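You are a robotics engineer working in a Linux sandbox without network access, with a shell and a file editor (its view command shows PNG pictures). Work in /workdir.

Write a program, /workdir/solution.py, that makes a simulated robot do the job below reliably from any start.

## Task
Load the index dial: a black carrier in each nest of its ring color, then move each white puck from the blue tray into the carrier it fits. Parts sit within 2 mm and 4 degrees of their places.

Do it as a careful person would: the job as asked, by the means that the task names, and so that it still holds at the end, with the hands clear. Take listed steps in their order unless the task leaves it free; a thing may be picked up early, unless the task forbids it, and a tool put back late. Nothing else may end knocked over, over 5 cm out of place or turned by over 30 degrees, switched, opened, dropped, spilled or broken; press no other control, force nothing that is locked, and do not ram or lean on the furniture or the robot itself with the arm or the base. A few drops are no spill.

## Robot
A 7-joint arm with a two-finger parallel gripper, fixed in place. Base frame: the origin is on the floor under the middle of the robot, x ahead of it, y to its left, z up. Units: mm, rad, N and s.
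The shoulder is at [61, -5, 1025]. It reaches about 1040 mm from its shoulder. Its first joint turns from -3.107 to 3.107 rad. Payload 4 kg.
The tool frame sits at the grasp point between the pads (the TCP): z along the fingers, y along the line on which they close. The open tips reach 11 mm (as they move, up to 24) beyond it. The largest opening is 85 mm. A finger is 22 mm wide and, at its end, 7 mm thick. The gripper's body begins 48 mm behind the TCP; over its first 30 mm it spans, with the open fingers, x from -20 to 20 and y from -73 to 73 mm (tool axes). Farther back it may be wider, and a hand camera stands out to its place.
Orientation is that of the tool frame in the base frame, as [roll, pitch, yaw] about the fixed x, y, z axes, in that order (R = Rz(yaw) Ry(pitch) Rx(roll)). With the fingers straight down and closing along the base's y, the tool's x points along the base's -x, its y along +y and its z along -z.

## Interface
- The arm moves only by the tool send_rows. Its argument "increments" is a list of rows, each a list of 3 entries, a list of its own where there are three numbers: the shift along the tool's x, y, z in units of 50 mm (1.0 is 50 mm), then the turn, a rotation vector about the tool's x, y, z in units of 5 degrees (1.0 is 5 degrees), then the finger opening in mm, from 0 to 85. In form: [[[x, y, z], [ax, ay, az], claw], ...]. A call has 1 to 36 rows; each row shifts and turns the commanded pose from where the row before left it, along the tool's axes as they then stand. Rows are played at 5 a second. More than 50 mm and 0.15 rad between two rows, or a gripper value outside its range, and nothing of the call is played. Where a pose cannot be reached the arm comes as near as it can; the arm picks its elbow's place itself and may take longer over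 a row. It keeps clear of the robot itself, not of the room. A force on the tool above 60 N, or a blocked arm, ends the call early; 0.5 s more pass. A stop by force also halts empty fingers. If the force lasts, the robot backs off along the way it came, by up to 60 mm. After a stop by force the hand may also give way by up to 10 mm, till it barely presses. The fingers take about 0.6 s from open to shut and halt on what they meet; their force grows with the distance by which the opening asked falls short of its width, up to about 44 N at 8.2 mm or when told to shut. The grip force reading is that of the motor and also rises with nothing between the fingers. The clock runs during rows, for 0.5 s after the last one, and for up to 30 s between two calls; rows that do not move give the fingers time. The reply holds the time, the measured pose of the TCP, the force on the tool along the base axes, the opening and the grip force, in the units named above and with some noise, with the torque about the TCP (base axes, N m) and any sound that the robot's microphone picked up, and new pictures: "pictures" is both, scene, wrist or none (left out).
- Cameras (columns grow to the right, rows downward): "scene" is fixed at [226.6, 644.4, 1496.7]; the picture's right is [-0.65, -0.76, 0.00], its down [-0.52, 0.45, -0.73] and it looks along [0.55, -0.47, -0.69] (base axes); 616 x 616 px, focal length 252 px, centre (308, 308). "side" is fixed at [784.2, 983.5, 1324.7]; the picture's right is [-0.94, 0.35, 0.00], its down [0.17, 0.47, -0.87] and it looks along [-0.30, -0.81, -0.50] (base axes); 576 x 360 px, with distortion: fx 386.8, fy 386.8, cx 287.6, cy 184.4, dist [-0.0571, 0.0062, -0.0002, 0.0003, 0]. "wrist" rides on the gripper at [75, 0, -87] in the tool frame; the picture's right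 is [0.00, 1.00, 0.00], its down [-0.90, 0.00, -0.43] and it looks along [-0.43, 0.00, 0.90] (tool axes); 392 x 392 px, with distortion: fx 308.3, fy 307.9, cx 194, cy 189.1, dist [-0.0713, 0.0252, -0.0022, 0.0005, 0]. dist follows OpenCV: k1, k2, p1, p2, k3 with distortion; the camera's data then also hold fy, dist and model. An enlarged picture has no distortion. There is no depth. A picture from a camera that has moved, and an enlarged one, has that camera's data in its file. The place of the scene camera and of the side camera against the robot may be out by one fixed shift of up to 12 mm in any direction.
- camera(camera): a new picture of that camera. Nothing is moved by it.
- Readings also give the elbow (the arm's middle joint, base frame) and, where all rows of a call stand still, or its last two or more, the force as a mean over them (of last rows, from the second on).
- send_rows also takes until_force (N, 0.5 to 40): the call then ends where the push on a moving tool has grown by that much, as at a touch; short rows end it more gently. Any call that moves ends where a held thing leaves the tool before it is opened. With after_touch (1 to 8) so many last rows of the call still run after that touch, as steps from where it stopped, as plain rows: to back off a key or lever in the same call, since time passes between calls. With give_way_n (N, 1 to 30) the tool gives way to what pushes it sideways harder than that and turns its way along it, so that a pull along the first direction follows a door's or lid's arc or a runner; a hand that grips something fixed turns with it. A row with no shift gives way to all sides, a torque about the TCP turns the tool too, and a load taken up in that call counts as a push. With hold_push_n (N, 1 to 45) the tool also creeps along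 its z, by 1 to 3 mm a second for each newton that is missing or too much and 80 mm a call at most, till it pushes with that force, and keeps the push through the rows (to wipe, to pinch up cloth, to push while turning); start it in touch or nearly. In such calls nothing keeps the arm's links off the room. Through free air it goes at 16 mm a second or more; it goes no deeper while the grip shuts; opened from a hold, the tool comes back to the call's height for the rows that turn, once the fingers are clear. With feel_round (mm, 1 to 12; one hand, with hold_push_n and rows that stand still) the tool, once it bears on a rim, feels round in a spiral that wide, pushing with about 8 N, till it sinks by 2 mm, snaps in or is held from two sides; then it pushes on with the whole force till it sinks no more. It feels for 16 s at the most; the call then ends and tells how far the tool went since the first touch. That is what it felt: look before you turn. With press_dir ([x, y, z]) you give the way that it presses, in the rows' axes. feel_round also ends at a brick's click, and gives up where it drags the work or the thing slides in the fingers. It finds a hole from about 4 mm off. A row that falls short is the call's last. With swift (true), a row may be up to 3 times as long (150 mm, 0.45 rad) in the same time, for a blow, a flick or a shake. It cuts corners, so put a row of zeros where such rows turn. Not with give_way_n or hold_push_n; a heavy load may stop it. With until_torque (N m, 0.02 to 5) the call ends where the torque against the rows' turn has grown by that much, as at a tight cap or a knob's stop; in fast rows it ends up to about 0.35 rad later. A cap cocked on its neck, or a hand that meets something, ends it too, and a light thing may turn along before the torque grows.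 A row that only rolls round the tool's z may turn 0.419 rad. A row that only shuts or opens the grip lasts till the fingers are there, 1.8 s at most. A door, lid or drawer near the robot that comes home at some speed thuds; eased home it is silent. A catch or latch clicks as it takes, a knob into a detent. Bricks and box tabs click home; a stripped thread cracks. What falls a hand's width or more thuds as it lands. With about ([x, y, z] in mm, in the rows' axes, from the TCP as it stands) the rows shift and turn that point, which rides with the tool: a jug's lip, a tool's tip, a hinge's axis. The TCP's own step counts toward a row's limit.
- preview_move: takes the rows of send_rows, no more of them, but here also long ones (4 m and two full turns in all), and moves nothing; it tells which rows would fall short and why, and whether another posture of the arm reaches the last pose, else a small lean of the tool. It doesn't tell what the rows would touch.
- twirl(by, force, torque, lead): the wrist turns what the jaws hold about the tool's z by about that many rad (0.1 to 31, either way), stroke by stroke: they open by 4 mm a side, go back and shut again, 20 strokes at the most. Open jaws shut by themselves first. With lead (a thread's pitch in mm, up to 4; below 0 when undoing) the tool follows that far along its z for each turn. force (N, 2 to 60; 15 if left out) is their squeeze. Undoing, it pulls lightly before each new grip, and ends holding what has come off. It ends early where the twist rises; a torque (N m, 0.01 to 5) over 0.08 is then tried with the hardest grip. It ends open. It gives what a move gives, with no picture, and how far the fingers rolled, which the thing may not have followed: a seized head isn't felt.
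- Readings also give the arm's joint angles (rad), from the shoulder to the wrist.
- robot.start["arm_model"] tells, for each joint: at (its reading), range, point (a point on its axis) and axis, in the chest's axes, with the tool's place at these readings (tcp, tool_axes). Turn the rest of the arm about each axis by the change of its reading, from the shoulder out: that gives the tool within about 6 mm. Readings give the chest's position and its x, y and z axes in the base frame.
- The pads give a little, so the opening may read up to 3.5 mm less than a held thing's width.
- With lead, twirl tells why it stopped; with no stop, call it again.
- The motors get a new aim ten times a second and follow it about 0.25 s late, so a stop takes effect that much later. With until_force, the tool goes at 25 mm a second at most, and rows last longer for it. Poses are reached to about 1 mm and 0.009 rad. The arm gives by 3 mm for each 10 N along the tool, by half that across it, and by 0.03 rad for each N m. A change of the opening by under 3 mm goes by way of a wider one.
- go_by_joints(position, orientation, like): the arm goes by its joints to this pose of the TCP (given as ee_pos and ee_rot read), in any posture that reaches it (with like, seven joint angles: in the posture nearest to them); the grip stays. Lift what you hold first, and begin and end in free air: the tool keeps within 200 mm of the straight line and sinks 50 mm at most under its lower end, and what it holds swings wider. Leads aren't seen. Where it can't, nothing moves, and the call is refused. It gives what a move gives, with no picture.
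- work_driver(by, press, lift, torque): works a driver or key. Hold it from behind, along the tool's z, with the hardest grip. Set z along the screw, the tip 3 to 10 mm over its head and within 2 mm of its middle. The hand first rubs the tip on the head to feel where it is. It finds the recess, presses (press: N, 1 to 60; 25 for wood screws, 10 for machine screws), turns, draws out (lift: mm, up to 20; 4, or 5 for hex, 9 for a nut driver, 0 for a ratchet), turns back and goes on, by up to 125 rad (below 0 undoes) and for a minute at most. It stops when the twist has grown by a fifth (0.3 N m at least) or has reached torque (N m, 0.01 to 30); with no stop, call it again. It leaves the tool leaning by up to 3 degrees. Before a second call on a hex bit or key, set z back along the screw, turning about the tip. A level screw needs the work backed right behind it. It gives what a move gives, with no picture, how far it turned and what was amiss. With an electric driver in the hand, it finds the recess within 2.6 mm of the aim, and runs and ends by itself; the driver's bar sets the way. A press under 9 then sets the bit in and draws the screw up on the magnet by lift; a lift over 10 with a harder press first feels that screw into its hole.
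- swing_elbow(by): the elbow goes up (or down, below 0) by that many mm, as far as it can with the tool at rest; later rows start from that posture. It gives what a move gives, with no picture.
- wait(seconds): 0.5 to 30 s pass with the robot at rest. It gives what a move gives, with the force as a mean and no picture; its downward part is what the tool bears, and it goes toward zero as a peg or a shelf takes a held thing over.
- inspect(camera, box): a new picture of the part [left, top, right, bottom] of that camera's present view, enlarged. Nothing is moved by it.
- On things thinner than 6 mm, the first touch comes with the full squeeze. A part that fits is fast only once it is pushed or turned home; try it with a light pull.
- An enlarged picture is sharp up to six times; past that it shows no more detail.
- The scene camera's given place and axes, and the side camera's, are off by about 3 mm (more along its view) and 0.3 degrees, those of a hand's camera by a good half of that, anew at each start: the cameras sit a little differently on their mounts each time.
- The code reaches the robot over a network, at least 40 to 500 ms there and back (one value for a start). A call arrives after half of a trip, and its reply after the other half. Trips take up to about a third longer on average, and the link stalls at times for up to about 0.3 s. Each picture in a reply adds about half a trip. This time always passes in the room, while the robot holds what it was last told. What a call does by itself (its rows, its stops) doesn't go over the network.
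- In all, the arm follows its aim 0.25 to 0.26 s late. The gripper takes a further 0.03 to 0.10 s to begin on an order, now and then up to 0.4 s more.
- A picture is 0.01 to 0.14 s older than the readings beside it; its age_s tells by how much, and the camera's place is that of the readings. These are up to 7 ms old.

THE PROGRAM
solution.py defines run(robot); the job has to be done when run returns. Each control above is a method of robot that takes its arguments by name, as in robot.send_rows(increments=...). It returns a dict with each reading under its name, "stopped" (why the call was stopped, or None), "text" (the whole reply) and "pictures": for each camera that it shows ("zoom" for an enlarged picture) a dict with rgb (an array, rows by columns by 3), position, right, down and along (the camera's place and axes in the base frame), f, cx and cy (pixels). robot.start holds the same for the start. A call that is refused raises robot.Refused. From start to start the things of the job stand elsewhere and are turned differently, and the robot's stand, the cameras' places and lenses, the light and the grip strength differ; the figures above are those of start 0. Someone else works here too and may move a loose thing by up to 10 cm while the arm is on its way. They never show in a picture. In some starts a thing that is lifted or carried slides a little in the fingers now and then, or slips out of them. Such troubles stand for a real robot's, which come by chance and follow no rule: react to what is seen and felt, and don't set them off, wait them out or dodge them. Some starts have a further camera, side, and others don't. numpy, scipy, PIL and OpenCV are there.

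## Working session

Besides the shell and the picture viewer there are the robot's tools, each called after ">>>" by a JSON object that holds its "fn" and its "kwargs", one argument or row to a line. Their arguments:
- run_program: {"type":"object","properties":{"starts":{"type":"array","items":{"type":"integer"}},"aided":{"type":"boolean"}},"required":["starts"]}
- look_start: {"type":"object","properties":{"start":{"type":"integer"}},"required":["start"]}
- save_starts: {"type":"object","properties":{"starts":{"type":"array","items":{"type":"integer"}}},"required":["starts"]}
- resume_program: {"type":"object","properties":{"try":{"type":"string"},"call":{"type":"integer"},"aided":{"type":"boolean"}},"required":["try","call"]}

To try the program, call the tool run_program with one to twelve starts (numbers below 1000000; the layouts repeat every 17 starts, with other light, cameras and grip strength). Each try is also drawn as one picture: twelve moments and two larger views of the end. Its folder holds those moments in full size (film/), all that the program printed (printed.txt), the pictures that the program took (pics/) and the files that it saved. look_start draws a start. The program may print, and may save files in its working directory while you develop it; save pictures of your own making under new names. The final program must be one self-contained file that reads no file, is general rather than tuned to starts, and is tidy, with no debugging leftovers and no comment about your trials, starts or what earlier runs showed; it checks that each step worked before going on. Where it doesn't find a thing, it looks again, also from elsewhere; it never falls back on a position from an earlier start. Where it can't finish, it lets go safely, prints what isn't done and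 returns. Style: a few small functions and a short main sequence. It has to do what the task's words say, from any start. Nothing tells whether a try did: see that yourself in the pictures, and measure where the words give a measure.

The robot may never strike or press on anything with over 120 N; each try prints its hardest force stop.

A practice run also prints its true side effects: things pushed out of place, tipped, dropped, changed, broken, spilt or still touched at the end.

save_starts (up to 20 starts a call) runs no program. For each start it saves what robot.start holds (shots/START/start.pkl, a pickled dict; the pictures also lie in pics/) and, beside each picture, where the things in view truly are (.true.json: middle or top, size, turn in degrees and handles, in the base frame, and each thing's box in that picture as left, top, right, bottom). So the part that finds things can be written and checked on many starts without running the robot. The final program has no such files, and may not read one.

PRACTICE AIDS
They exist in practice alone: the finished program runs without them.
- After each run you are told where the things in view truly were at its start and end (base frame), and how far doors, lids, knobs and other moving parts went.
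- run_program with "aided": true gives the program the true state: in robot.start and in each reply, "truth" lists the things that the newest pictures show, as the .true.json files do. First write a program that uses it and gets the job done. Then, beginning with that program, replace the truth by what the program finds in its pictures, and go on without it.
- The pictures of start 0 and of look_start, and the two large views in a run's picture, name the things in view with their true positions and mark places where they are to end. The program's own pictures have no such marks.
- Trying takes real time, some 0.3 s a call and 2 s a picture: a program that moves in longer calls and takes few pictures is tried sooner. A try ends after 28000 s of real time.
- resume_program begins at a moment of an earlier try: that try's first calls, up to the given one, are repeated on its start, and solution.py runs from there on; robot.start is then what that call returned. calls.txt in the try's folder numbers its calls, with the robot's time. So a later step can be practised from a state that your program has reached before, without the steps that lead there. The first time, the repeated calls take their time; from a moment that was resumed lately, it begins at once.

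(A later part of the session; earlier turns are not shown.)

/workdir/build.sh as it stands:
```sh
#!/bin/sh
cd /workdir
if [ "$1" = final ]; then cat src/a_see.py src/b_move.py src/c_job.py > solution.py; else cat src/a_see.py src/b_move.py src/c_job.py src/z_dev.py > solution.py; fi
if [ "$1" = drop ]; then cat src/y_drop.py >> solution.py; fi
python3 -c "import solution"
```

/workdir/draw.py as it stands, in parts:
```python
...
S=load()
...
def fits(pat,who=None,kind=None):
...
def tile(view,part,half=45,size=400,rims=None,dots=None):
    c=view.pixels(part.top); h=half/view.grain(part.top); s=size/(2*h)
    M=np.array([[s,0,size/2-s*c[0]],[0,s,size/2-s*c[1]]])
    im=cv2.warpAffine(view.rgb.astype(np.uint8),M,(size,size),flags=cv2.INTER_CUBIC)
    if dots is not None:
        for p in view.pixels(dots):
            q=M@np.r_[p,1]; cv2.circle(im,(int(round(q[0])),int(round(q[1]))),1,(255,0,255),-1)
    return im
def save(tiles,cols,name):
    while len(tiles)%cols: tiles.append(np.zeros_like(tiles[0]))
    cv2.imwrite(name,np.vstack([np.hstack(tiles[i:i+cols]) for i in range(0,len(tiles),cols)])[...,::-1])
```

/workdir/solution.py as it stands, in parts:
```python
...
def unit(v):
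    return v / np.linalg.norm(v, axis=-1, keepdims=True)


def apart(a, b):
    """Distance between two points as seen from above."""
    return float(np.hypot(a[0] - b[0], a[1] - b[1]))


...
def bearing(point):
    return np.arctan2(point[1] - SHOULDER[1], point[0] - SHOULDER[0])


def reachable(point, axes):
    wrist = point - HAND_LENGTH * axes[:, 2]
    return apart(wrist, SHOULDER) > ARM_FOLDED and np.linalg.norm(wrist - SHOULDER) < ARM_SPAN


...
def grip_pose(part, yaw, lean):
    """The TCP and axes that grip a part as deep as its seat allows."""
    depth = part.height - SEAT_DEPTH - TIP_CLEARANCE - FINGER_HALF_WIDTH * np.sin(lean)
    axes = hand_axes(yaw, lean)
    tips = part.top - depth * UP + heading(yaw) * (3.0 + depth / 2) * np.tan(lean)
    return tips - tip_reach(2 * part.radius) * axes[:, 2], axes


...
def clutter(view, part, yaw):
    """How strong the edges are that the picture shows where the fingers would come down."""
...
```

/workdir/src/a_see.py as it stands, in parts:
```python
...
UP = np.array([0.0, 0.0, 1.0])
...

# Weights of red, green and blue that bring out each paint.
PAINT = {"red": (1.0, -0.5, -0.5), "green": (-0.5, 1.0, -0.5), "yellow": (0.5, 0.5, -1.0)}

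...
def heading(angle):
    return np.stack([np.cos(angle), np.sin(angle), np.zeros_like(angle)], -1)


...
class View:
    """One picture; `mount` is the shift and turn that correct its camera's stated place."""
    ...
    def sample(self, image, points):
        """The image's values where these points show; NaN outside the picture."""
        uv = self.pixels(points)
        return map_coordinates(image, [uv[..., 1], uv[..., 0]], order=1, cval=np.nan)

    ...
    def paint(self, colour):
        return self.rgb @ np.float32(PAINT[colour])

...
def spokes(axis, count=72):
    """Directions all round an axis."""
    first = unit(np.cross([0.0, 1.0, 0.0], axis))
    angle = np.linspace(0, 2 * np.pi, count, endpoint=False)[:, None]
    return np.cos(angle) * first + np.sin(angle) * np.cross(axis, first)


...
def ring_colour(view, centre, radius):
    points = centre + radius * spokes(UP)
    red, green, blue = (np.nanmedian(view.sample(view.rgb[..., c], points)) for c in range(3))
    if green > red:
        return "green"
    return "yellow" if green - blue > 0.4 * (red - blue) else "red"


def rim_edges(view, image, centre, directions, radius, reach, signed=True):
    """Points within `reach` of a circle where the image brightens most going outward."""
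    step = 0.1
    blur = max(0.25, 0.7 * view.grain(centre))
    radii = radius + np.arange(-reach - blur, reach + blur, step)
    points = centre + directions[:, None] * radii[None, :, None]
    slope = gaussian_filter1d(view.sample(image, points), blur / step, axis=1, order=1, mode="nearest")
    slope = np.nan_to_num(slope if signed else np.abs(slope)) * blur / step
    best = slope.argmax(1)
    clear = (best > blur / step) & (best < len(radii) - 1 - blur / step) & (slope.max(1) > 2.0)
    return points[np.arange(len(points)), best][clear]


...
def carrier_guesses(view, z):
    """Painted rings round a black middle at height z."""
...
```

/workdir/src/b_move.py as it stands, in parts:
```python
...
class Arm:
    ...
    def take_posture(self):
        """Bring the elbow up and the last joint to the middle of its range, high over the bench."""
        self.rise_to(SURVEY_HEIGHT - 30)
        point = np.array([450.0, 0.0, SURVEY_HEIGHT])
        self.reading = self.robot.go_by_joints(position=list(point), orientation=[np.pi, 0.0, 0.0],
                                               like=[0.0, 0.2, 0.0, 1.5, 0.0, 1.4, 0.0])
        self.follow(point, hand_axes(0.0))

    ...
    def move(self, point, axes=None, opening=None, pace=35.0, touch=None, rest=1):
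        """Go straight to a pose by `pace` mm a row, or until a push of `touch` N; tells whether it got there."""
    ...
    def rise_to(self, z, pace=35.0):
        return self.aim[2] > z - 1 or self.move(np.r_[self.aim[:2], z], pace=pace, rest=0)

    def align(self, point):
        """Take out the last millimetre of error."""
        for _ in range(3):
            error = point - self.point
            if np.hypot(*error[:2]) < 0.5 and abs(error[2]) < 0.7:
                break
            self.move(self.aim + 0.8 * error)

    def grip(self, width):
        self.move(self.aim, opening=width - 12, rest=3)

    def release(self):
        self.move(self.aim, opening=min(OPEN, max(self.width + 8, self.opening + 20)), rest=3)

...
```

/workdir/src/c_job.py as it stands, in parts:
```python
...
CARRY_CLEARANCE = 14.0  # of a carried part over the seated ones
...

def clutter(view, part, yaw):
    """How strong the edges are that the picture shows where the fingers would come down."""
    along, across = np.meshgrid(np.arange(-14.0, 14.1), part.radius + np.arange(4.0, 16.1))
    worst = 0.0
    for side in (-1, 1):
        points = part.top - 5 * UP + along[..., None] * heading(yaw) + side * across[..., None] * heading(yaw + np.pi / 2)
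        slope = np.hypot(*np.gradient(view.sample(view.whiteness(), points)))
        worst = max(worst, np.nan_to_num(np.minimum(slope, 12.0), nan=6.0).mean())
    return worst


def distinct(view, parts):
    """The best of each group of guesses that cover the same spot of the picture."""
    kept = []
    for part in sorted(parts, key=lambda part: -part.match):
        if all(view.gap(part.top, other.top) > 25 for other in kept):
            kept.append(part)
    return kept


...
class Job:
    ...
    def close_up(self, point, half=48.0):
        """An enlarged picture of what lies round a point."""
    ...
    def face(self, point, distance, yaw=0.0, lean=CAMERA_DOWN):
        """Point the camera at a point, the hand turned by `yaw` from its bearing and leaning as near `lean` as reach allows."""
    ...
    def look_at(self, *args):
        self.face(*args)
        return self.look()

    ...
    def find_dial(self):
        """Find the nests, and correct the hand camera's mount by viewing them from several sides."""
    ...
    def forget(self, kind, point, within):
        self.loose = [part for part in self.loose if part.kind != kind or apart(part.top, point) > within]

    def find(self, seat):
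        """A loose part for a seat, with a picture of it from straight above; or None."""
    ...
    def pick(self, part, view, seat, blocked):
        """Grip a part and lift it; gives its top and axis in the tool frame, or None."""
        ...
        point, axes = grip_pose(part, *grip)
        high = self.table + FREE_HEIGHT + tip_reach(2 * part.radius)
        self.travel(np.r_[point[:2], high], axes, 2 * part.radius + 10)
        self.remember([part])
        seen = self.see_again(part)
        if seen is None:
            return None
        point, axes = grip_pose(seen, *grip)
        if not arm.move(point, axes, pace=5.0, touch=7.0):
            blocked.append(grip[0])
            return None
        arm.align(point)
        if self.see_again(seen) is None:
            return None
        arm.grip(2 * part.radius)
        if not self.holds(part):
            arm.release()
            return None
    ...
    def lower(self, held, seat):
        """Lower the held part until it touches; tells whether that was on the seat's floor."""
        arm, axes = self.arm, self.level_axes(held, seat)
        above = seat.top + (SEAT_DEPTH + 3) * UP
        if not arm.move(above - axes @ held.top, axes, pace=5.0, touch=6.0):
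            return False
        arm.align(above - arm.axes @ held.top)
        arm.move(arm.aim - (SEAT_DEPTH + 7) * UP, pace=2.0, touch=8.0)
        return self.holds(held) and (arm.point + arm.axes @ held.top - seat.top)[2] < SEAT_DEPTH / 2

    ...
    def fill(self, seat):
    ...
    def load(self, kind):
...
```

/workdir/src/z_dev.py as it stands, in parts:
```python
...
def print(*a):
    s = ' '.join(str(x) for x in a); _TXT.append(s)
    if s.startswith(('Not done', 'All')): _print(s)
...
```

```bash
cd /workdir && tail -14 runs/010_start21/dev.txt | cut -c1-150; sed -n '/ 9[0-9] /,+0p;/ 10[0-9] /p' runs/010_start27/dev.txt | cut -c1-140 | head -14; python3 - <<'E'
import pickle,numpy as np,cv2
L=pickle.load(open('runs/010_start21/log.pkl','rb'))
C=[e for e in L if e[0]=='call' and e[2]=='camera']
print([e[1] for e in C])
ims=[e[4]['pictures']['wrist']['rgb'] for e in C if e[1]>78][:8]
while len(ims)<8: ims.append(ims[0]*0)
cv2.imwrite('my/f21.png',np.vstack([np.hstack(ims[:4]),np.hstack(ims[4:])])[...,::-1])
L=pickle.load(open('runs/010_start27/log.pkl','rb'))
for e in L:
    if e[0]=='call' and 99<=e[1]<=104: r=e[4]; print(e[1],e[2],r.get('clock'),r.get('ee_pos'),r.get('gripper_width'),r.get('stopped'))
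E
```

```text
    66 find c y [598.9 199.7 810.4] t0.1 m1.00 d [-0.4 -0.1 -2.8]  true-d [-0.1  0.7 -2.6] t0
  66 136 choose_grip yaw -82 lean 0 j [0.237, 0.456, -0.162, 1.862, 0.202, 0.389, -0.183]
    68 see_again c y [598.7 200.2 812.9] t0.2 m1.00 d [-0.2  0.6  2.5]  true-d [-0.3  1.2 -0.1] t0
    73 see_again c y [598.9 200.2 813.1] t0.4 m1.00 d [0.2 0.  0.2]  true-d [-0.1  1.2  0.1] t0
  74 152 pick c y [-0.  -0.   8.7] t0.5 m1.00 w 58.1
    77 measure_held c y [711.6 -84.9 876.8] t0.3 m1.00 d [0.6 0.6 0.1]  true-d [-0.4  0.2 -0.2] t0
    77 measure_held c y [711.6 -84.9 876.7] t0.1 m1.00 d [0.5 0.6 4. ]  true-d [-0.4  0.1 -0.3] t0
    77 measure_held c y [711.6 -84.9 876.8] t0.2 m1.00 d [0.5 0.6 8. ]  true-d [-0.4  0.2 -0.2] t0
  77 159 measure_held slide [ 0.8  0.  -0.1] c y [0.8 0.  8.6] t0.6 m1.00
  80 165 lower True gap [-0.2 -0.8 -0.1]
  81 168 place True
    86 seen_seated c y [710.5 -85.3 845. ] t0.3 m1.00 d [-0.6 -0.7 -0.3]  true-d [-0.5 -0.3 -0. ] t0
  86 175 seen_seated True
Not done: no yellow carrier could be seated. Not seated: yellow carrier, red carrier, green carrier, green puck, red puck, yellow puck, yellow puck, r
  60 98 pick c y [ 0.  -0.   9.5] t0.3 m1.00 w 57.9
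  63 104 measure_held slide [ 0.3  0.  -1. ] c y [ 0.4 -0.   8.5] t0.1 m1.00
  65 108 lower True gap [ 1.2 -0.5 -0. ]
    90 seen_seated c r [545.6 -35.7 845.3] t0.4 m1.00 d [-0.5 -0.5  0.3]  true-d [-1.4  0.2  0.3] t0
  90 142 seen_seated True
    92 find c r [642.3 355.3 811.5] t0.1 m1.00 d [-0.5  0.2 -1.6]  true-d [-0.7  0.3 -1.5] t0
  92 146 choose_grip yaw -53 lean 0 j [0.75, 0.66, 0.344, 1.499, -0.401, 0.597, 0.311]
    94 see_again c r [641.7 355.1 813.2] t0.0 m1.00 d [-0.6 -0.2  1.7]  true-d [-1.3  0.1  0.2] t0
    99 see_again c r [641.8 355.2 813.1] t0.0 m1.00 d [ 0.   0.  -0.1]  true-d [-1.2  0.1  0.1] t0
  100 157 pick c r [ 0.6  0.  14.2] t1.5 m1.00 w 57.4
  103 164 place False
    106 find c r [636.7 354.5 811.3] t0.2 m1.00 d [ 0.2  0.1 -1.7]  true-d [-0.3 -0.5 -1.7] t0
  106 167 choose_grip yaw -53 lean 0 j [0.752, 0.653, 0.339, 1.506, -0.379, 0.595, 0.295]
    108 see_again c r [636.5 354.5 813. ] t0.1 m1.00 d [-0.2 -0.   1.7]  true-d [-0.5 -0.5 -0. ] t0
[3, 5, 7, 9, 11, 13, 15, 17, 19, 21, 23, 45, 66, 89, 91, 93, 95, 97, 99, 101, 103, 105, 107, 109, 111]
99 inspect None None None None
100 send_rows 157.2 [641.5, 356.5, 827.4] 57.4 None
101 send_rows 158.8 [639.4, 353.3, 883.0] 57.4 None
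102 send_rows 162.1 [639.5, 353.6, 827.2] 57.4 stopped in row 14: the force on the tool changed by as much as was asked; the commanded pose now lies on the row's line, as far along as the tool got
103 send_rows 163.7 [639.7, 353.7, 827.2] 66.3 None
104 send_rows 164.9 [639.6, 353.5, 896.2] 66.3 None
```

View /workdir/my/f21.png

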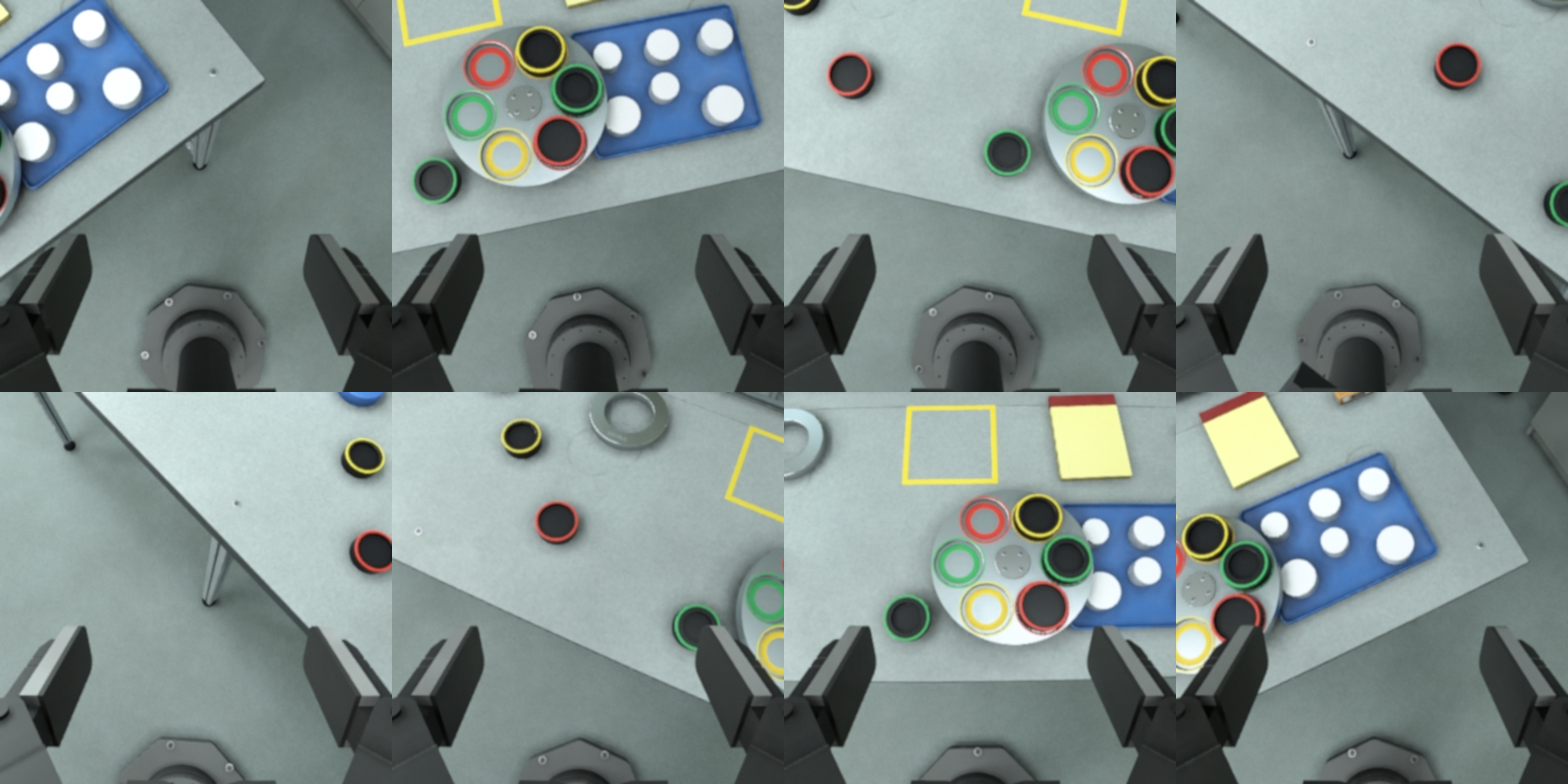

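```bash
cd /workdir && python3 - <<'E'
from draw import *
import glob,colorsys
L=pickle.load(open('runs/010_start27/log.pkl','rb'))
for e in L:
    if e[0]=='call' and 91<=e[1]<=102 and e[2]=='send_rows': r=e[4]; print(e[1],r.get('clock'),r.get('ee_pos'),r['ee_rot'],r['joint angles'],r['wrist_force'],[l for l in r['text'].split('\n') if 'reach' in l or 'short' in l])
L=pickle.load(open('runs/010_start21/log.pkl','rb'))
mount=[e for e in L if e[0]=='dial'][0][1][1]
for e in L:
    if e[0]=='call' and e[1] in (97,99):
        v=S.View(e[4]['pictures']['wrist'],mount)
        for p in S.carrier_guesses(v,813):
            pts=p.top+27.3*S.spokes(S.UP); print(e[1],p.colour,p.top,round(p.match,2),[round(np.nanmedian(v.sample(v.rgb[...,c],pts))) for c in range(3)])
H={}
for run,n,who,views,g,r,t,kw in fits('01[0]*',('find','see_again'),'carrier'):
    v=views[0]; pts=r.top+27.3*S.spokes(S.UP); rgb=[np.nanmedian(v.sample(v.rgb[...,c],pts)) for c in range(3)]
    if r.match>.9: H.setdefault(t['name'],[]).append((colorsys.rgb_to_hsv(*rgb)[0]*360+60)%360-60)
for k,v in H.items(): print(k,np.percentile(v,[0,5,50,95,100]))
E
```

```text
91 145.5 [616.2, 339.6, 911.2] [-3.138, -0.441, 0.543] [0.75, 0.66, 0.344, 1.499, -0.401, 0.597, 0.311] [0.0, 0.4, -0.9] []
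93 148.5 [642.4, 355.3, 899.6] [3.142, 0.001, -0.374] [0.686, 1.089, 0.576, 0.578, -0.504, 1.557, -0.757] [0.3, -0.2, 0.2] []
95 152.5 [643.6, 356.2, 825.1] [-3.136, 0.0, -0.372] [0.717, 1.141, 0.586, 0.721, -0.541, 1.379, -0.707] [-0.7, 0.0, 3.2] []
96 153.4 [643.5, 355.8, 825.0] [-3.133, -0.004, -0.372] [0.719, 1.136, 0.586, 0.737, -0.543, 1.367, -0.702] [-0.2, -0.2, 5.5] []
97 154.4 [643.4, 355.8, 824.5] [-3.126, -0.007, -0.372] [0.724, 1.129, 0.585, 0.756, -0.543, 1.347, -0.696] [1.8, 0.1, 7.8] []
98 155.4 [642.7, 354.9, 824.3] [-3.122, -0.01, -0.373] [0.728, 1.122, 0.586, 0.771, -0.543, 1.337, -0.695] [2.8, -0.5, 8.7] []
100 157.2 [641.5, 356.5, 827.4] [-3.117, -0.01, -0.372] [0.73, 1.117, 0.585, 0.777, -0.543, 1.333, -0.691] [-0.1, 0.2, 12.6] []
101 158.8 [639.4, 353.3, 883.0] [3.142, 0.0, -0.372] [0.705, 1.084, 0.586, 0.651, -0.511, 1.497, -0.735] [-1.4, 0.1, -1.1] []
102 162.1 [639.5, 353.6, 827.2] [-3.136, 0.0, -0.372] [0.717, 1.122, 0.564, 0.754, -0.518, 1.36, -0.705] [0.8, -0.5, 0.2] []
97 red [644.9 303.2 813. ] 0.68 [173, 80, 72]
99 green [589.1  82.  813. ] 0.67 [88, 158, 114]
99 red [646.7 302.5 813. ] 0.87 [176, 93, 87]
99 green [747.8 407.8 813. ] 0.81 [178, 177, 103]
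small test carrier [132.6 133.2 138.3 142.7 143.7]
large test carrier [0.9 1.7 3.9 5.1 5.5]
medium test carrier [44.3 46.2 50.8 60.  60. ]
```

```bash
cd /workdir && python3 - <<'E'
import pickle,numpy as np,cv2
L=pickle.load(open('runs/010_start27/log.pkl','rb'))
ims=[list(e[4]['pictures'].values())[0]['rgb'] for e in L if e[0]=='call' and e[1] in (92,94,99,106)]
cv2.imwrite('my/f27.png',np.hstack(ims)[...,::-1])
for e in L:
    if e[0]=='call' and e[1]==92: print([(t['name'],t.get('centre'),t.get('size')) for t in e[4]['truth'] if 'test' not in t['name']])
    if e[0]=='call' and 107<=e[1]<=114 and e[2]=='send_rows': r=e[4]; print(e[1],r.get('clock'),r.get('ee_pos'),r['ee_rot'],r['wrist_force'],r['wrist_torque'])
    if e[0]=='call' and e[1] in (98,100): r=e[4]; print(e[1],r['wrist_force'],r['wrist_torque'],r['elbow'])
E
```

```text
[('ring gauge', [726.0, 389.0, 802.0], [120.0, 120.0, 14.0]), ('puck', [805.0, 550.0, 804.0], [76.0, 76.0, 19.0]), ('zero button', [939.0, 435.0, 874.0], None), ('read button', [939.0, 497.0, 874.0], None)]
98 [2.8, -0.5, 8.7] [0.3, -0.28, -0.06] [349.1, 247.5, 1201.4]
100 [-0.1, 0.2, 12.6] [0.35, -0.25, -0.05] [345.7, 248.2, 1207.5]
107 170.4 [637.1, 355.0, 900.2] [3.137, 0.004, -0.363] [0.4, 0.2, -0.4] [-0.04, -0.03, 0.0]
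109 174.3 [635.7, 355.0, 821.3] [3.136, 0.005, -0.361] [0.7, -0.1, -0.7] [0.0, -0.01, 0.0]
110 175.4 [637.0, 353.9, 822.1] [3.138, 0.005, -0.363] [0.5, -0.7, 0.2] [-0.01, -0.01, 0.02]
111 176.4 [636.1, 354.5, 821.8] [3.136, 0.003, -0.363] [0.0, -0.4, 0.0] [-0.01, -0.03, 0.0]
113 178.2 [636.2, 354.4, 822.2] [3.138, 0.003, -0.363] [-0.5, -0.6, -0.4] [0.0, -0.01, -0.01]
114 179.8 [636.8, 355.1, 885.8] [3.136, 0.003, -0.363] [0.2, -0.5, -1.0] [-0.01, -0.02, 0.04]
```

View /workdir/my/f27.png

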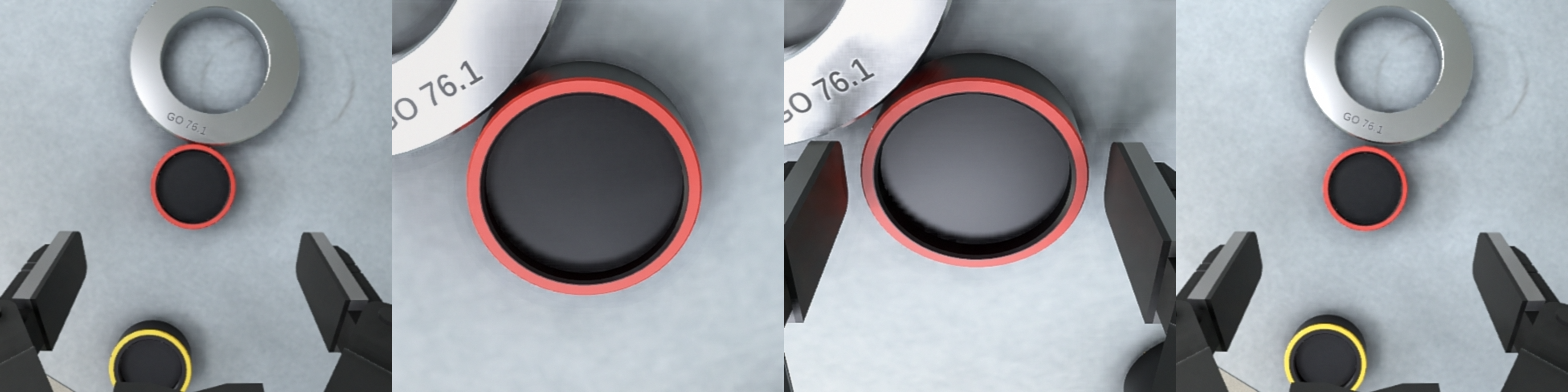

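```bash
cd /workdir && cat > ex3.py <<'E'
import sys; sys.path.insert(0,'.')
import draw, numpy as np
import solution as M
for run,n,who,views,g,r,t,kw in draw.fits('010_start27',('find',),'carrier'):
    if n==92:
        v=views[0]; b=M.bearing(r.top)
        print(' '.join('%d:%.1f'%(d,M.clutter(v,r,b+np.radians(d))) for d in range(-90,91,15)))
        for d in range(-90,91,15):
            for lean in range(0,41,2):
                p,a=M.grip_pose(r,b+np.radians(d),np.radians(lean))
                if M.reachable(p+85*M.UP,a): print(d,lean,end='; '); break
E
python3 ex3.py; sed -n '/ 4[0-9] /,/ 92 /p' runs/010_start27/dev.txt | grep -E 'find|None' | cut -c1-100
```

```text
-90:5.6 -75:5.8 -60:4.4 -45:4.0 -30:4.5 -15:4.9 0:4.8 15:4.6 30:5.3 45:4.7 60:4.6 75:4.2 90:5.6
-90 0; -75 0; -60 0; -45 0; -30 0; -15 0; 0 0; 15 0; 30 0; 45 0; 60 0; 75 0; 90 0;     43 find c y [513.4 160.5 811.8] t0.1 m1.00 d [ 0.   0.  -1.3]  true-d [-0.6 -0.5 -1.2] t0
  49 81 pick None w 67.9
    54 find c y [598.6 199.4 811.7] t0.1 m1.00 d [-0.2  0.  -1.3]  true-d [-0.4  0.4 -1.3] t0
    73 find c r [805.9  18.2 811.6] t0.1 m1.00 d [ 0.3  0.4 -1.4]  true-d [-0.1  0.2 -1.4] t0
    92 find c r [642.3 355.3 811.5] t0.1 m1.00 d [-0.5  0.2 -1.6]  true-d [-0.7  0.3 -1.5] t0
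```

```bash
cd /workdir && python3 - <<'E'
c=open('src/c_job.py').read()
old=c[c.index('def clutter('):c.index('def distinct(')]
new='''def clutter(view, part, yaw):
    """How strong the edges of other things are where the fingers would come down beside a part."""
    radii = part.radius + np.arange(3.0, 15.0)
    arcs = yaw + np.array([[np.pi / 2], [-np.pi / 2]]) + np.linspace(-0.6, 0.6, 41)
    points = part.top - 5 * UP + radii[:, None, None, None] * heading(arcs)
    shade = gaussian_filter1d(view.sample(view.rgb.mean(-1), points), 1.0, axis=-1, mode="nearest")
    steps = np.nan_to_num(np.abs(np.diff(shade)), nan=4.0)
    return np.clip(steps.max(-1) - 2.0, 0.0, 10.0).mean(0).sum()


'''
c=c.replace(old,new)
open('src/c_job.py','w').write(c)
a=open('src/a_see.py').read()
old=a[a.index('    if green > red:'):a.index('def rim_edges')]
new='''    hue = np.degrees(np.arctan2(np.sqrt(3) * (green - blue), 2 * red - green - blue))
    return min(HUE, key=lambda colour: abs(hue - HUE[colour]))


'''
a=a.replace(old,new)
a=a.replace('''# Weights of red, green and blue that bring out each paint.
''','''# Each paint's hue in degrees, and the weights of red, green and blue that bring it out.
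HUE = {"red": 3.0, "yellow": 52.0, "green": 138.0}
''')
open('src/a_see.py','w').write(a)
E
./build.sh; cat > ex3.py <<'E'
import sys; sys.path.insert(0,'.')
import draw, numpy as np, cv2
import solution as M
D=[]
for run,n,who,views,g,r,t,kw in draw.fits('010*',('find',)):
    v=views[0]; cs=np.array([M.clutter(v,r,y) for y in np.radians(np.arange(0,180,7.5))])
    D.append((cs.max()+100*(run=='010_start27' and n==92),run,n,v,r,cs))
for k in ('carrier','puck'):
    print(k,np.percentile([d[5].min() for d in D if d[4].kind==k],[5,50,95,100]),np.percentile([d[5].max() for d in D if d[4].kind==k],[5,50,95,100]))
T=[]
for k in ('carrier','puck'):
  E=sorted([d for d in D if d[4].kind==k],key=lambda d:-d[0]); E=E[:4]+E[10::14][:4]
  for _,run,n,v,r,cs in E:
    ys=np.radians(np.arange(0,180,7.5))
    dots=np.vstack([r.top+s*(r.radius+3+2*c)*M.heading(y+np.pi/2) for y,c in zip(ys,cs) for s in (1,-1)])
    im=draw.tile(v,r,75,260,dots=dots); y=ys[cs.argmin()]
    im2=draw.tile(v,r,75,260,dots=np.array([r.top+s*(r.radius+8)*M.heading(y+np.pi/2)+a*M.heading(y) for s in (1,-1) for a in np.arange(-11,12)]))
    m=(im2==[255,0,255]).all(-1); im[m]=[0,255,255]; T.append(im)
draw.save(T,4,'my/cl.png')
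E
python3 ex3.py
```

```text
carrier [0.  0.5 1.4 5. ] [ 0.3  1.6  9.8 11.9]
puck [0.  0.  3.2 4.8] [ 0.   1.   9.4 12.5]
```

View /workdir/my/cl.png

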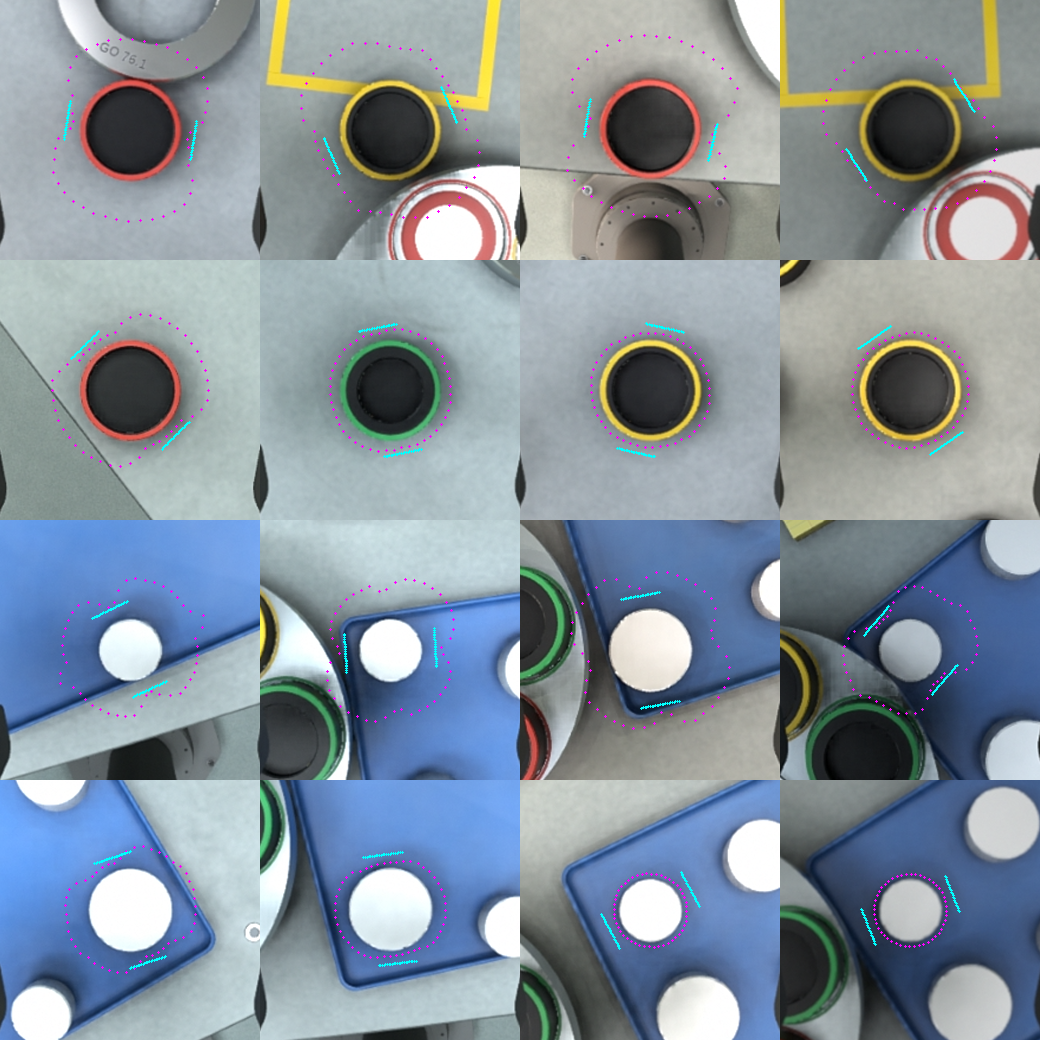

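```bash
cd /workdir && python3 - <<'E'
c=open('src/c_job.py').read()
c=c.replace('''        if not arm.move(point, axes, pace=5.0, touch=7.0):
            blocked.append(grip[0])''','''        if not arm.descend(point, axes):
            blocked.append(grip[0])''')
open('src/c_job.py','w').write(c)
b=open('src/b_move.py').read()
b=b.replace('''    def align(self, point):''','''    def descend(self, point, axes):
        """Go down gently; tells whether the hand got there without resting on anything."""
        return self.move(point, axes, pace=5.0, touch=6.0) and self.reading["wrist_force"][2] < 2.5

    def align(self, point):''')
open('src/b_move.py','w').write(b)
c=open('src/c_job.py').read()
c=c.replace('''        if not arm.move(above - axes @ held.top, axes, pace=5.0, touch=6.0):''','''        if not arm.descend(above - axes @ held.top, axes):''')
open('src/c_job.py','w').write(c)
open('src/y_collect.py','w').write('''

# ---- development: collect pictures of tumbled parts
def _collect(robot):
    job = Job(robot); arm = job.arm; arm.take_posture(); job.find_dial()
    rng = np.random.default_rng(int(abs(job.mount[0]) * 1e6)); data = []
    for seat in job.seats['carrier'][:2]: job.fill(seat)
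    for seat in job.seats['carrier'][2:] + job.seats['puck']:
        found = job.find(seat)
        held = found and job.pick(*found, seat, [])
        if not held: continue
        origin = found[0].top
        others = [p for p in job.loose if p.kind == seat.kind and apart(p.top, origin) > 30]
        if others and rng.random() < 0.4:
            o = min(others, key=lambda p: apart(p.top, origin))
            at = o.top + unit((origin - o.top) * [1, 1, 0] + np.r_[rng.normal(0, 40, 2), 0]) * (o.radius + held.radius * rng.uniform(0.1, 0.8))
        else:
            at = job.dial + unit((origin - job.dial) * [1, 1, 0] + np.r_[rng.normal(0, 50, 2), 0]) * (101 + held.radius * rng.uniform(0.05, 0.7))
        axes = arm.aim_axes
        over = np.r_[at[:2], seat.top[2] + seat.height + CARRY_CLEARANCE] - axes @ held.top
        arm.rise_to(over[2], pace=15.0); arm.move(over, axes, pace=25.0); arm.release(); arm.move(arm.aim, rest=8)
        near = np.r_[at[:2] + rng.normal(0, 30, 2), job.table + 20]
        wide = [job.look_at(near, 300, yaw, lean).picture for yaw, lean in ((1.3, 0.1), (-1.3, 0.1), (0.0, 0.7))]
        name = {'green': 'small', 'yellow': 'medium', 'red': 'large'}[seat.colour] + ' test ' + seat.kind
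        ts = [t for t in _SPY.truth if t['name'] == name]
        if not ts: continue
        t = min(ts, key=lambda t: apart(t['centre'], at)); c = np.array(t['centre']); allt = _SPY.truth
        close = []
        if apart(c, at) < 200 and c[2] > 790:
            for yaw, lean in ((1.3, 0.1), (-1.3, 0.1), (0.0, 0.7)):
                job.face(c, 220, yaw, lean); close.append(job.close_up(c, 60).picture)
        print('DROP', seat.kind, seat.colour, np.round(c - np.r_[at[:2], 0]), t['tilt'])
        data.append(dict(kind=seat.kind, colour=seat.colour, wide=wide, close=close, near=near, true=t, truth=allt, mount=job.mount, dial=job.dial, done=[s.__dict__ for s in job.done]))
        job.forget(seat.kind, c, 40)
        _pk.dump(data, open('tumbled.pkl', 'wb'))
_run = _collect
''')
s=open('build.sh').read()
s=s.replace('python3 -c','if [ "$1" = collect ]; then cat src/y_collect.py >> solution.py; fi\npython3 -c')
open('build.sh','w').write(s)
E
./build.sh collect
```

```text
(no output)
```

>>> {"fn": "run_program", "kwargs": {
  "starts": [21,29,30,31,32],
  "aided": true
}}

```text
start 21: the program ran to its end; ended at 593 s after 281 calls; force stops 0; side effects: none; picture: runs/011_start21/film.png
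truly, at the start (base frame, mm): small test carrier middle [589.0, 80.0, 804.0], turned -59.0 degrees; small test puck middle [646.0, -229.0, 808.0], turned -173.0 degrees; medium test carrier middle [748.0, 408.0, 804.0], turned -23.0 degrees; medium test puck middle [701.0, -313.0, 808.0], turned -90.0 degrees; large test carrier middle [647.0, 302.0, 804.0], turned 87.0 degrees; large test puck middle [620.0, -167.0, 808.0], turned -90.0 degrees; small test carrier middle [696.0, 74.0, 804.0], turned 168.0 degrees; small test puck middle [700.0, -166.0, 808.0], turned -90.0 degrees; medium test carrier middle [599.0, 199.0, 804.0], turned -167.0 degrees; medium test puck middle [701.0, -240.0, 808.0], turned -90.0 degrees; large test carrier middle [689.0, 216.0, 804.0], turned 13.0 degrees; large test puck middle [608.0, -300.0, 808.0], turned 77.0 degrees
truly, at the end (base frame, mm): small test carrier middle [526.0, 47.0, 804.0], turned 174.0 degrees; small test puck middle [651.0, -247.0, 808.0], turned -179.0 degrees; medium test carrier middle [748.0, 408.0, 804.0], turned -23.0 degrees; medium test puck middle [655.0, -327.0, 808.0], turned 92.0 degrees; large test carrier middle [712.0, 106.0, 804.0], turned -134.0 degrees; large test puck middle [609.0, -193.0, 808.0], turned 21.0 degrees; small test carrier middle [654.0, -118.0, 836.0], turned 97.0 degrees; small test puck middle [707.0, -165.0, 808.0], turned -88.0 degrees; medium test carrier middle [610.0, 140.0, 804.0], turned -170.0 degrees; medium test puck middle [679.0, -216.0, 808.0], turned 29.0 degrees; large test carrier middle [597.0, -85.0, 836.0], turned -133.0 degrees; large test puck middle [607.0, -301.0, 808.0], turned 77.0 degrees; infeed tray middle [660.0, -238.0, 800.0], turned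 -90.0 degrees; notepad middle [865.0, -180.0, 799.0], turned -87.0 degrees; rubber stamp middle [870.0, -360.0, 834.0], turned -90.0 degrees; bench scale tare button middle [1004.0, -215.0, 814.0], slid to -0.0 (shut 0.0, open 2.0)
truly, parts that move: bench scale tare button slides from 0 (shut) to 2 (open) mm: -0 at the start, -0 to -0 on the way, -0 at the end; zero button slides from 0 (shut) to 4 (open) mm: -0 at the start, -0 to -0 on the way, -0 at the end; read button slides from 0 (shut) to 4 (open) mm: -0 at the start, -0 to -0 on the way, -0 at the end

start 29: the program ran to its end; ended at 648 s after 324 calls; force stops 0; side effects: none; picture: runs/011_start29/film.png
truly, at the start (base frame, mm): small test carrier middle [436.0, 468.0, 804.0], turned -158.0 degrees; small test puck middle [455.0, -221.0, 808.0], turned -75.0 degrees; medium test carrier middle [418.0, 195.0, 804.0], turned 8.0 degrees; medium test puck middle [567.0, -259.0, 808.0], turned -25.0 degrees; large test carrier middle [659.0, 259.0, 804.0], turned 38.0 degrees; large test puck middle [436.0, -150.0, 808.0], turned -75.0 degrees; small test carrier middle [581.0, 448.0, 804.0], turned -29.0 degrees; small test puck middle [514.0, -130.0, 808.0], turned -75.0 degrees; medium test carrier middle [530.0, 241.0, 804.0], turned 32.0 degrees; medium test puck middle [532.0, -201.0, 808.0], turned -75.0 degrees; large test carrier middle [711.0, 68.0, 804.0], turned -43.0 degrees; large test puck middle [473.0, -293.0, 808.0], turned -75.0 degrees; infeed tray middle [493.0, -209.0, 800.0], turned -75.0 degrees
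truly, at the end (base frame, mm): small test carrier middle [506.0, 207.0, 815.0], turned 178.0 degrees; small test puck middle [454.0, -221.0, 808.0], turned -75.0 degrees; medium test carrier middle [409.0, 248.0, 804.0], turned 36.0 degrees; medium test puck middle [567.0, -259.0, 808.0], turned -25.0 degrees; large test carrier middle [475.0, 236.0, 804.0], turned 46.0 degrees; large test puck middle [456.0, -85.0, 810.0], turned 26.0 degrees; small test carrier middle [505.0, -18.0, 836.0], turned -75.0 degrees; small test puck middle [500.0, -69.0, 804.0], turned -13.0 degrees; medium test carrier middle [562.0, 15.0, 836.0], turned 5.0 degrees; medium test puck middle [422.0, -68.0, 816.0], turned 93.0 degrees; large test carrier middle [667.0, 37.0, 804.0], turned -145.0 degrees; large test puck middle [490.0, -274.0, 808.0], turned 143.0 degrees; infeed tray middle [493.0, -209.0, 800.0], turned -75.0 degrees; notepad middle [715.0, -80.0, 799.0], turned -87.0 degrees; rubber stamp middle [720.0, -260.0, 834.0], turned -90.0 degrees; bench scale tare button middle [854.0, -115.0, 814.0], slid to -0.0 (shut 0.0, open 2.0)
truly, parts that move: zero button slides from 0 (shut) to 4 (open) mm: -0 at the start, -0 to -0 on the way, -0 at the end; read button slides from 0 (shut) to 4 (open) mm: -0 at the start, -0 to -0 on the way, -0 at the end; bench scale tare button slides from 0 (shut) to 2 (open) mm: -0 at the start, -0 to -0 on the way, -0 at the end

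start 30: the program ran to its end; ended at 612 s after 332 calls; force stops 0; side effects: none; picture: runs/011_start30/film.png
truly, at the start (base frame, mm): small test carrier middle [631.0, 81.0, 804.0], turned 147.0 degrees; small test puck middle [621.0, -263.0, 808.0], turned -77.0 degrees; medium test carrier middle [745.0, 91.0, 804.0], turned -149.0 degrees; medium test puck middle [715.0, -318.0, 808.0], turned -77.0 degrees; large test carrier middle [570.0, 303.0, 804.0], turned 22.0 degrees; large test puck middle [605.0, -192.0, 808.0], turned -77.0 degrees; small test carrier middle [730.0, 274.0, 804.0], turned -1.0 degrees; small test puck middle [695.0, -165.0, 808.0], turned 32.0 degrees; medium test carrier middle [609.0, 208.0, 804.0], turned 168.0 degrees; medium test puck middle [699.0, -246.0, 808.0], turned -77.0 degrees; large test carrier middle [659.0, 402.0, 804.0], turned -46.0 degrees; large test puck middle [637.0, -335.0, 808.0], turned -77.0 degrees
truly, at the end (base frame, mm): small test carrier middle [654.0, -118.0, 836.0], turned -131.0 degrees; small test puck middle [617.0, -266.0, 808.0], turned -76.0 degrees; medium test carrier middle [666.0, 178.0, 804.0], turned -171.0 degrees; medium test puck middle [626.0, -207.0, 808.0], turned -53.0 degrees; large test carrier middle [597.0, -85.0, 836.0], turned -39.0 degrees; large test puck middle [583.0, -189.0, 808.0], turned 19.0 degrees; small test carrier middle [713.0, 286.0, 814.0], turned 1.0 degrees; small test puck middle [684.0, -181.0, 817.0], turned 117.0 degrees; medium test carrier middle [609.0, 210.0, 804.0], turned 169.0 degrees; medium test puck middle [656.0, -249.0, 808.0], turned -137.0 degrees; large test carrier middle [683.0, 323.0, 804.0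], turned -15.0 degrees; large test puck middle [631.0, -171.0, 819.0], turned -81.0 degrees; infeed tray middle [659.0, -252.0, 800.0], turned -77.0 degrees; notepad middle [865.0, -180.0, 799.0], turned -87.0 degrees; rubber stamp middle [870.0, -360.0, 834.0], turned -90.0 degrees; bench scale tare button middle [1004.0, -215.0, 814.0], slid to -0.0 (shut 0.0, open 2.0)
truly, parts that move: bench scale tare button slides from 0 (shut) to 2 (open) mm: -0 at the start, -0 to -0 on the way, -0 at the end; zero button slides from 0 (shut) to 4 (open) mm: -0 at the start, -0 to -0 on the way, -0 at the end; read button slides from 0 (shut) to 4 (open) mm: -0 at the start, -0 to -0 on the way, -0 at the end

start 31: the program ran to its end; ended at 603 s after 336 calls; force stops 0; side effects: none; picture: runs/011_start31/film.png
truly, at the start (base frame, mm): small test carrier middle [429.0, 79.0, 804.0], turned 8.0 degrees; small test puck middle [426.0, -317.0, 808.0], turned -86.0 degrees; medium test carrier middle [347.0, 155.0, 804.0], turned 11.0 degrees; medium test puck middle [511.0, -384.0, 808.0], turned -86.0 degrees; large test carrier middle [581.0, 44.0, 804.0], turned 21.0 degrees; large test puck middle [402.0, -242.0, 808.0], turned -144.0 degrees; small test carrier middle [516.0, 326.0, 804.0], turned 26.0 degrees; small test puck middle [514.0, -220.0, 808.0], turned 5.0 degrees; medium test carrier middle [567.0, 136.0, 804.0], turned 95.0 degrees; medium test puck middle [483.0, -292.0, 808.0], turned 9.0 degrees; large test carrier middle [454.0, 167.0, 804.0], turned -161.0 degrees; large test puck middle [431.0, -390.0, 808.0], turned -86.0 degrees; ring gauge middle [655.0, 280.0, 802.0], turned -90.0 degrees
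truly, at the end (base frame, mm): small test carrier middle [454.0, -118.0, 836.0], turned 85.0 degrees; small test puck middle [463.0, -316.0, 808.0], turned 152.0 degrees; medium test carrier middle [366.0, 188.0, 804.0], turned 13.0 degrees; medium test puck middle [511.0, -385.0, 808.0], turned -86.0 degrees; large test carrier middle [565.0, 125.0, 804.0], turned -88.0 degrees; large test puck middle [414.0, -267.0, 808.0], turned 43.0 degrees; small test carrier middle [427.0, 200.0, 813.0], turned 28.0 degrees; small test puck middle [511.0, -137.0, 804.0], turned 9.0 degrees; medium test carrier middle [510.0, -85.0, 836.0], turned -144.0 degrees; medium test puck middle [479.0, -170.0, 804.0], turned -38.0 degrees; large test carrier middle [415.0, 146.0, 804.0], turned 172.0 degrees; large test puck middle [428.0, -187.0, 811.0], turned 30.0 degrees; infeed tray middle [465.0, -312.0, 800.0], turned -86.0 degrees; rubber stamp middle [670.0, -360.0, 834.0], turned -90.0 degrees; notepad middle [665.0, -180.0, 799.0], turned -87.0 degrees; bench scale tare button middle [804.0, -215.0, 814.0], slid to -0.0 (shut 0.0, open 2.0)
truly, parts that move: bench scale tare button slides from 0 (shut) to 2 (open) mm: -0 at the start, -0 to -0 on the way, -0 at the end; zero button slides from 0 (shut) to 4 (open) mm: -0 at the start, -0 to -0 on the way, -0 at the end; emergency stop knob slides from 0 (shut) to 8 (open) mm: 0 at the start, 0 to 0 on the way, 0 at the end

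start 32: the program ran to its end; ended at 591 s after 301 calls; force stops 0; side effects: none; picture: runs/011_start32/film.png
truly, at the start (base frame, mm): small test carrier middle [529.0, 436.0, 804.0], turned -77.0 degrees; small test puck middle [533.0, -262.0, 808.0], turned -5.0 degrees; medium test carrier middle [504.0, 134.0, 804.0], turned -53.0 degrees; medium test puck middle [614.0, -346.0, 808.0], turned -68.0 degrees; large test carrier middle [527.0, 345.0, 804.0], turned -19.0 degrees; large test puck middle [557.0, -186.0, 808.0], turned -131.0 degrees; small test carrier middle [624.0, 419.0, 804.0], turned -124.0 degrees; small test puck middle [638.0, -183.0, 808.0], turned 38.0 degrees; medium test carrier middle [688.0, 148.0, 804.0], turned -125.0 degrees; medium test puck middle [640.0, -271.0, 808.0], turned -103.0 degrees; large test carrier middle [658.0, 253.0, 804.0], turned -127.0 degrees; large test puck middle [546.0, -325.0, 808.0], turned -103.0 degrees; infeed tray middle [602.0, -260.0, 800.0], turned -103.0 degrees
truly, at the end (base frame, mm): small test carrier middle [503.0, 375.0, 804.0], turned -78.0 degrees; small test puck middle [677.0, -179.0, 817.0], turned -163.0 degrees; medium test carrier middle [486.0, 147.0, 804.0], turned 125.0 degrees; medium test puck middle [559.0, -379.0, 811.0], turned -67.0 degrees; large test carrier middle [520.0, 259.0, 804.0], turned -18.0 degrees; large test puck middle [546.0, -118.0, 811.0], turned 62.0 degrees; small test carrier middle [605.0, -67.0, 836.0], turned -175.0 degrees; small test puck middle [654.0, -108.0, 804.0], turned 26.0 degrees; medium test carrier middle [746.0, 69.0, 804.0], turned -4.0 degrees; medium test puck middle [615.0, -125.0, 804.0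], turned -92.0 degrees; large test carrier middle [547.0, -35.0, 836.0], turned 128.0 degrees; large test puck middle [546.0, -325.0, 808.0], turned -103.0 degrees; infeed tray middle [602.0, -260.0, 800.0], turned -103.0 degrees; notepad middle [815.0, -130.0, 799.0], turned -87.0 degrees; rubber stamp middle [820.0, -310.0, 834.0], turned -90.0 degrees; bench scale tare button middle [954.0, -165.0, 814.0], slid to -0.0 (shut 0.0, open 2.0)
truly, parts that move: bench scale tare button slides from 0 (shut) to 2 (open) mm: -0 at the start, -0 to -0 on the way, -0 at the end; zero button slides from 0 (shut) to 4 (open) mm: -0 at the start, -0 to -0 on the way, -0 at the end; read button slides from 0 (shut) to 4 (open) mm: -0 at the start, -0 to -0 on the way, -0 at the end
```

```bash
cd /workdir && grep -h DROP runs/011*/dev.txt | awk '{$1="";print}' | paste -sd';' | cut -c1-2500
```

```text
 carrier yellow [ 6. 12. 814.] 23; carrier red [ 21. 49. 804.] 180; carrier green [-40. 30. 804.] 180; puck red [ -7. -4. 808.] 0; puck yellow [ 19. -55. 808.] 180; puck yellow [ 1. -56. 808.] 180; puck red [-19. -33. 808.] 180; carrier red [ 50. -1. 804.] 180; carrier red [ 21. 12. 804.] 0; carrier yellow [-30. 10. 804.] 0; carrier green [ 6. 44. 815.] 156; puck green [ -6. -4. 804.] 0; puck yellow [ 25. -28. 808.] 0; puck red [-29. -26. 811.] 162; puck red [ 19. -28. 808.] 180; puck yellow [-54. -7. 816.] 44; carrier yellow [ 23. -13. 813.] 19; carrier yellow [-21. 11. 804.] 0; carrier red [ -8. 6. 815.] 25; carrier green [ -2. 1. 814.] 24; puck green [ 11. -29. 808.] 180; puck red [ -5. -40. 808.] 180; puck yellow [-12. -90. 808.] 0; puck yellow [-51. -39. 808.] 180; puck red [ -1. -5. 819.] 31; puck green [-22. -30. 817.] 90; carrier red [ 49. 79. 804.] 180; carrier red [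 12. 2. 815.] 26; carrier yellow [ -6. 9. 804.] 0; carrier green [ 8. 18. 813.] 20; puck green [ 8. -9. 804.] 180; puck yellow [ 6. -68. 808.] 180; puck red [-27. -26. 808.] 180; puck red [-17. -32. 811.] 162; puck yellow [ 13. 23. 804.] 0; puck green [ 25. -25. 808.] 180; carrier yellow [ 48. 22. 804.] 180; carrier yellow [-48. 65. 804.] 180; carrier green [ 0. 0. 804.] 0; puck green [ 10. -8. 804.] 180; puck red [-13. -14. 811.] 162; puck yellow [ 8. -11. 804.] 0; puck yellow [ -6. -20. 811.] 20; puck green [137. 117. 817.] 90
```

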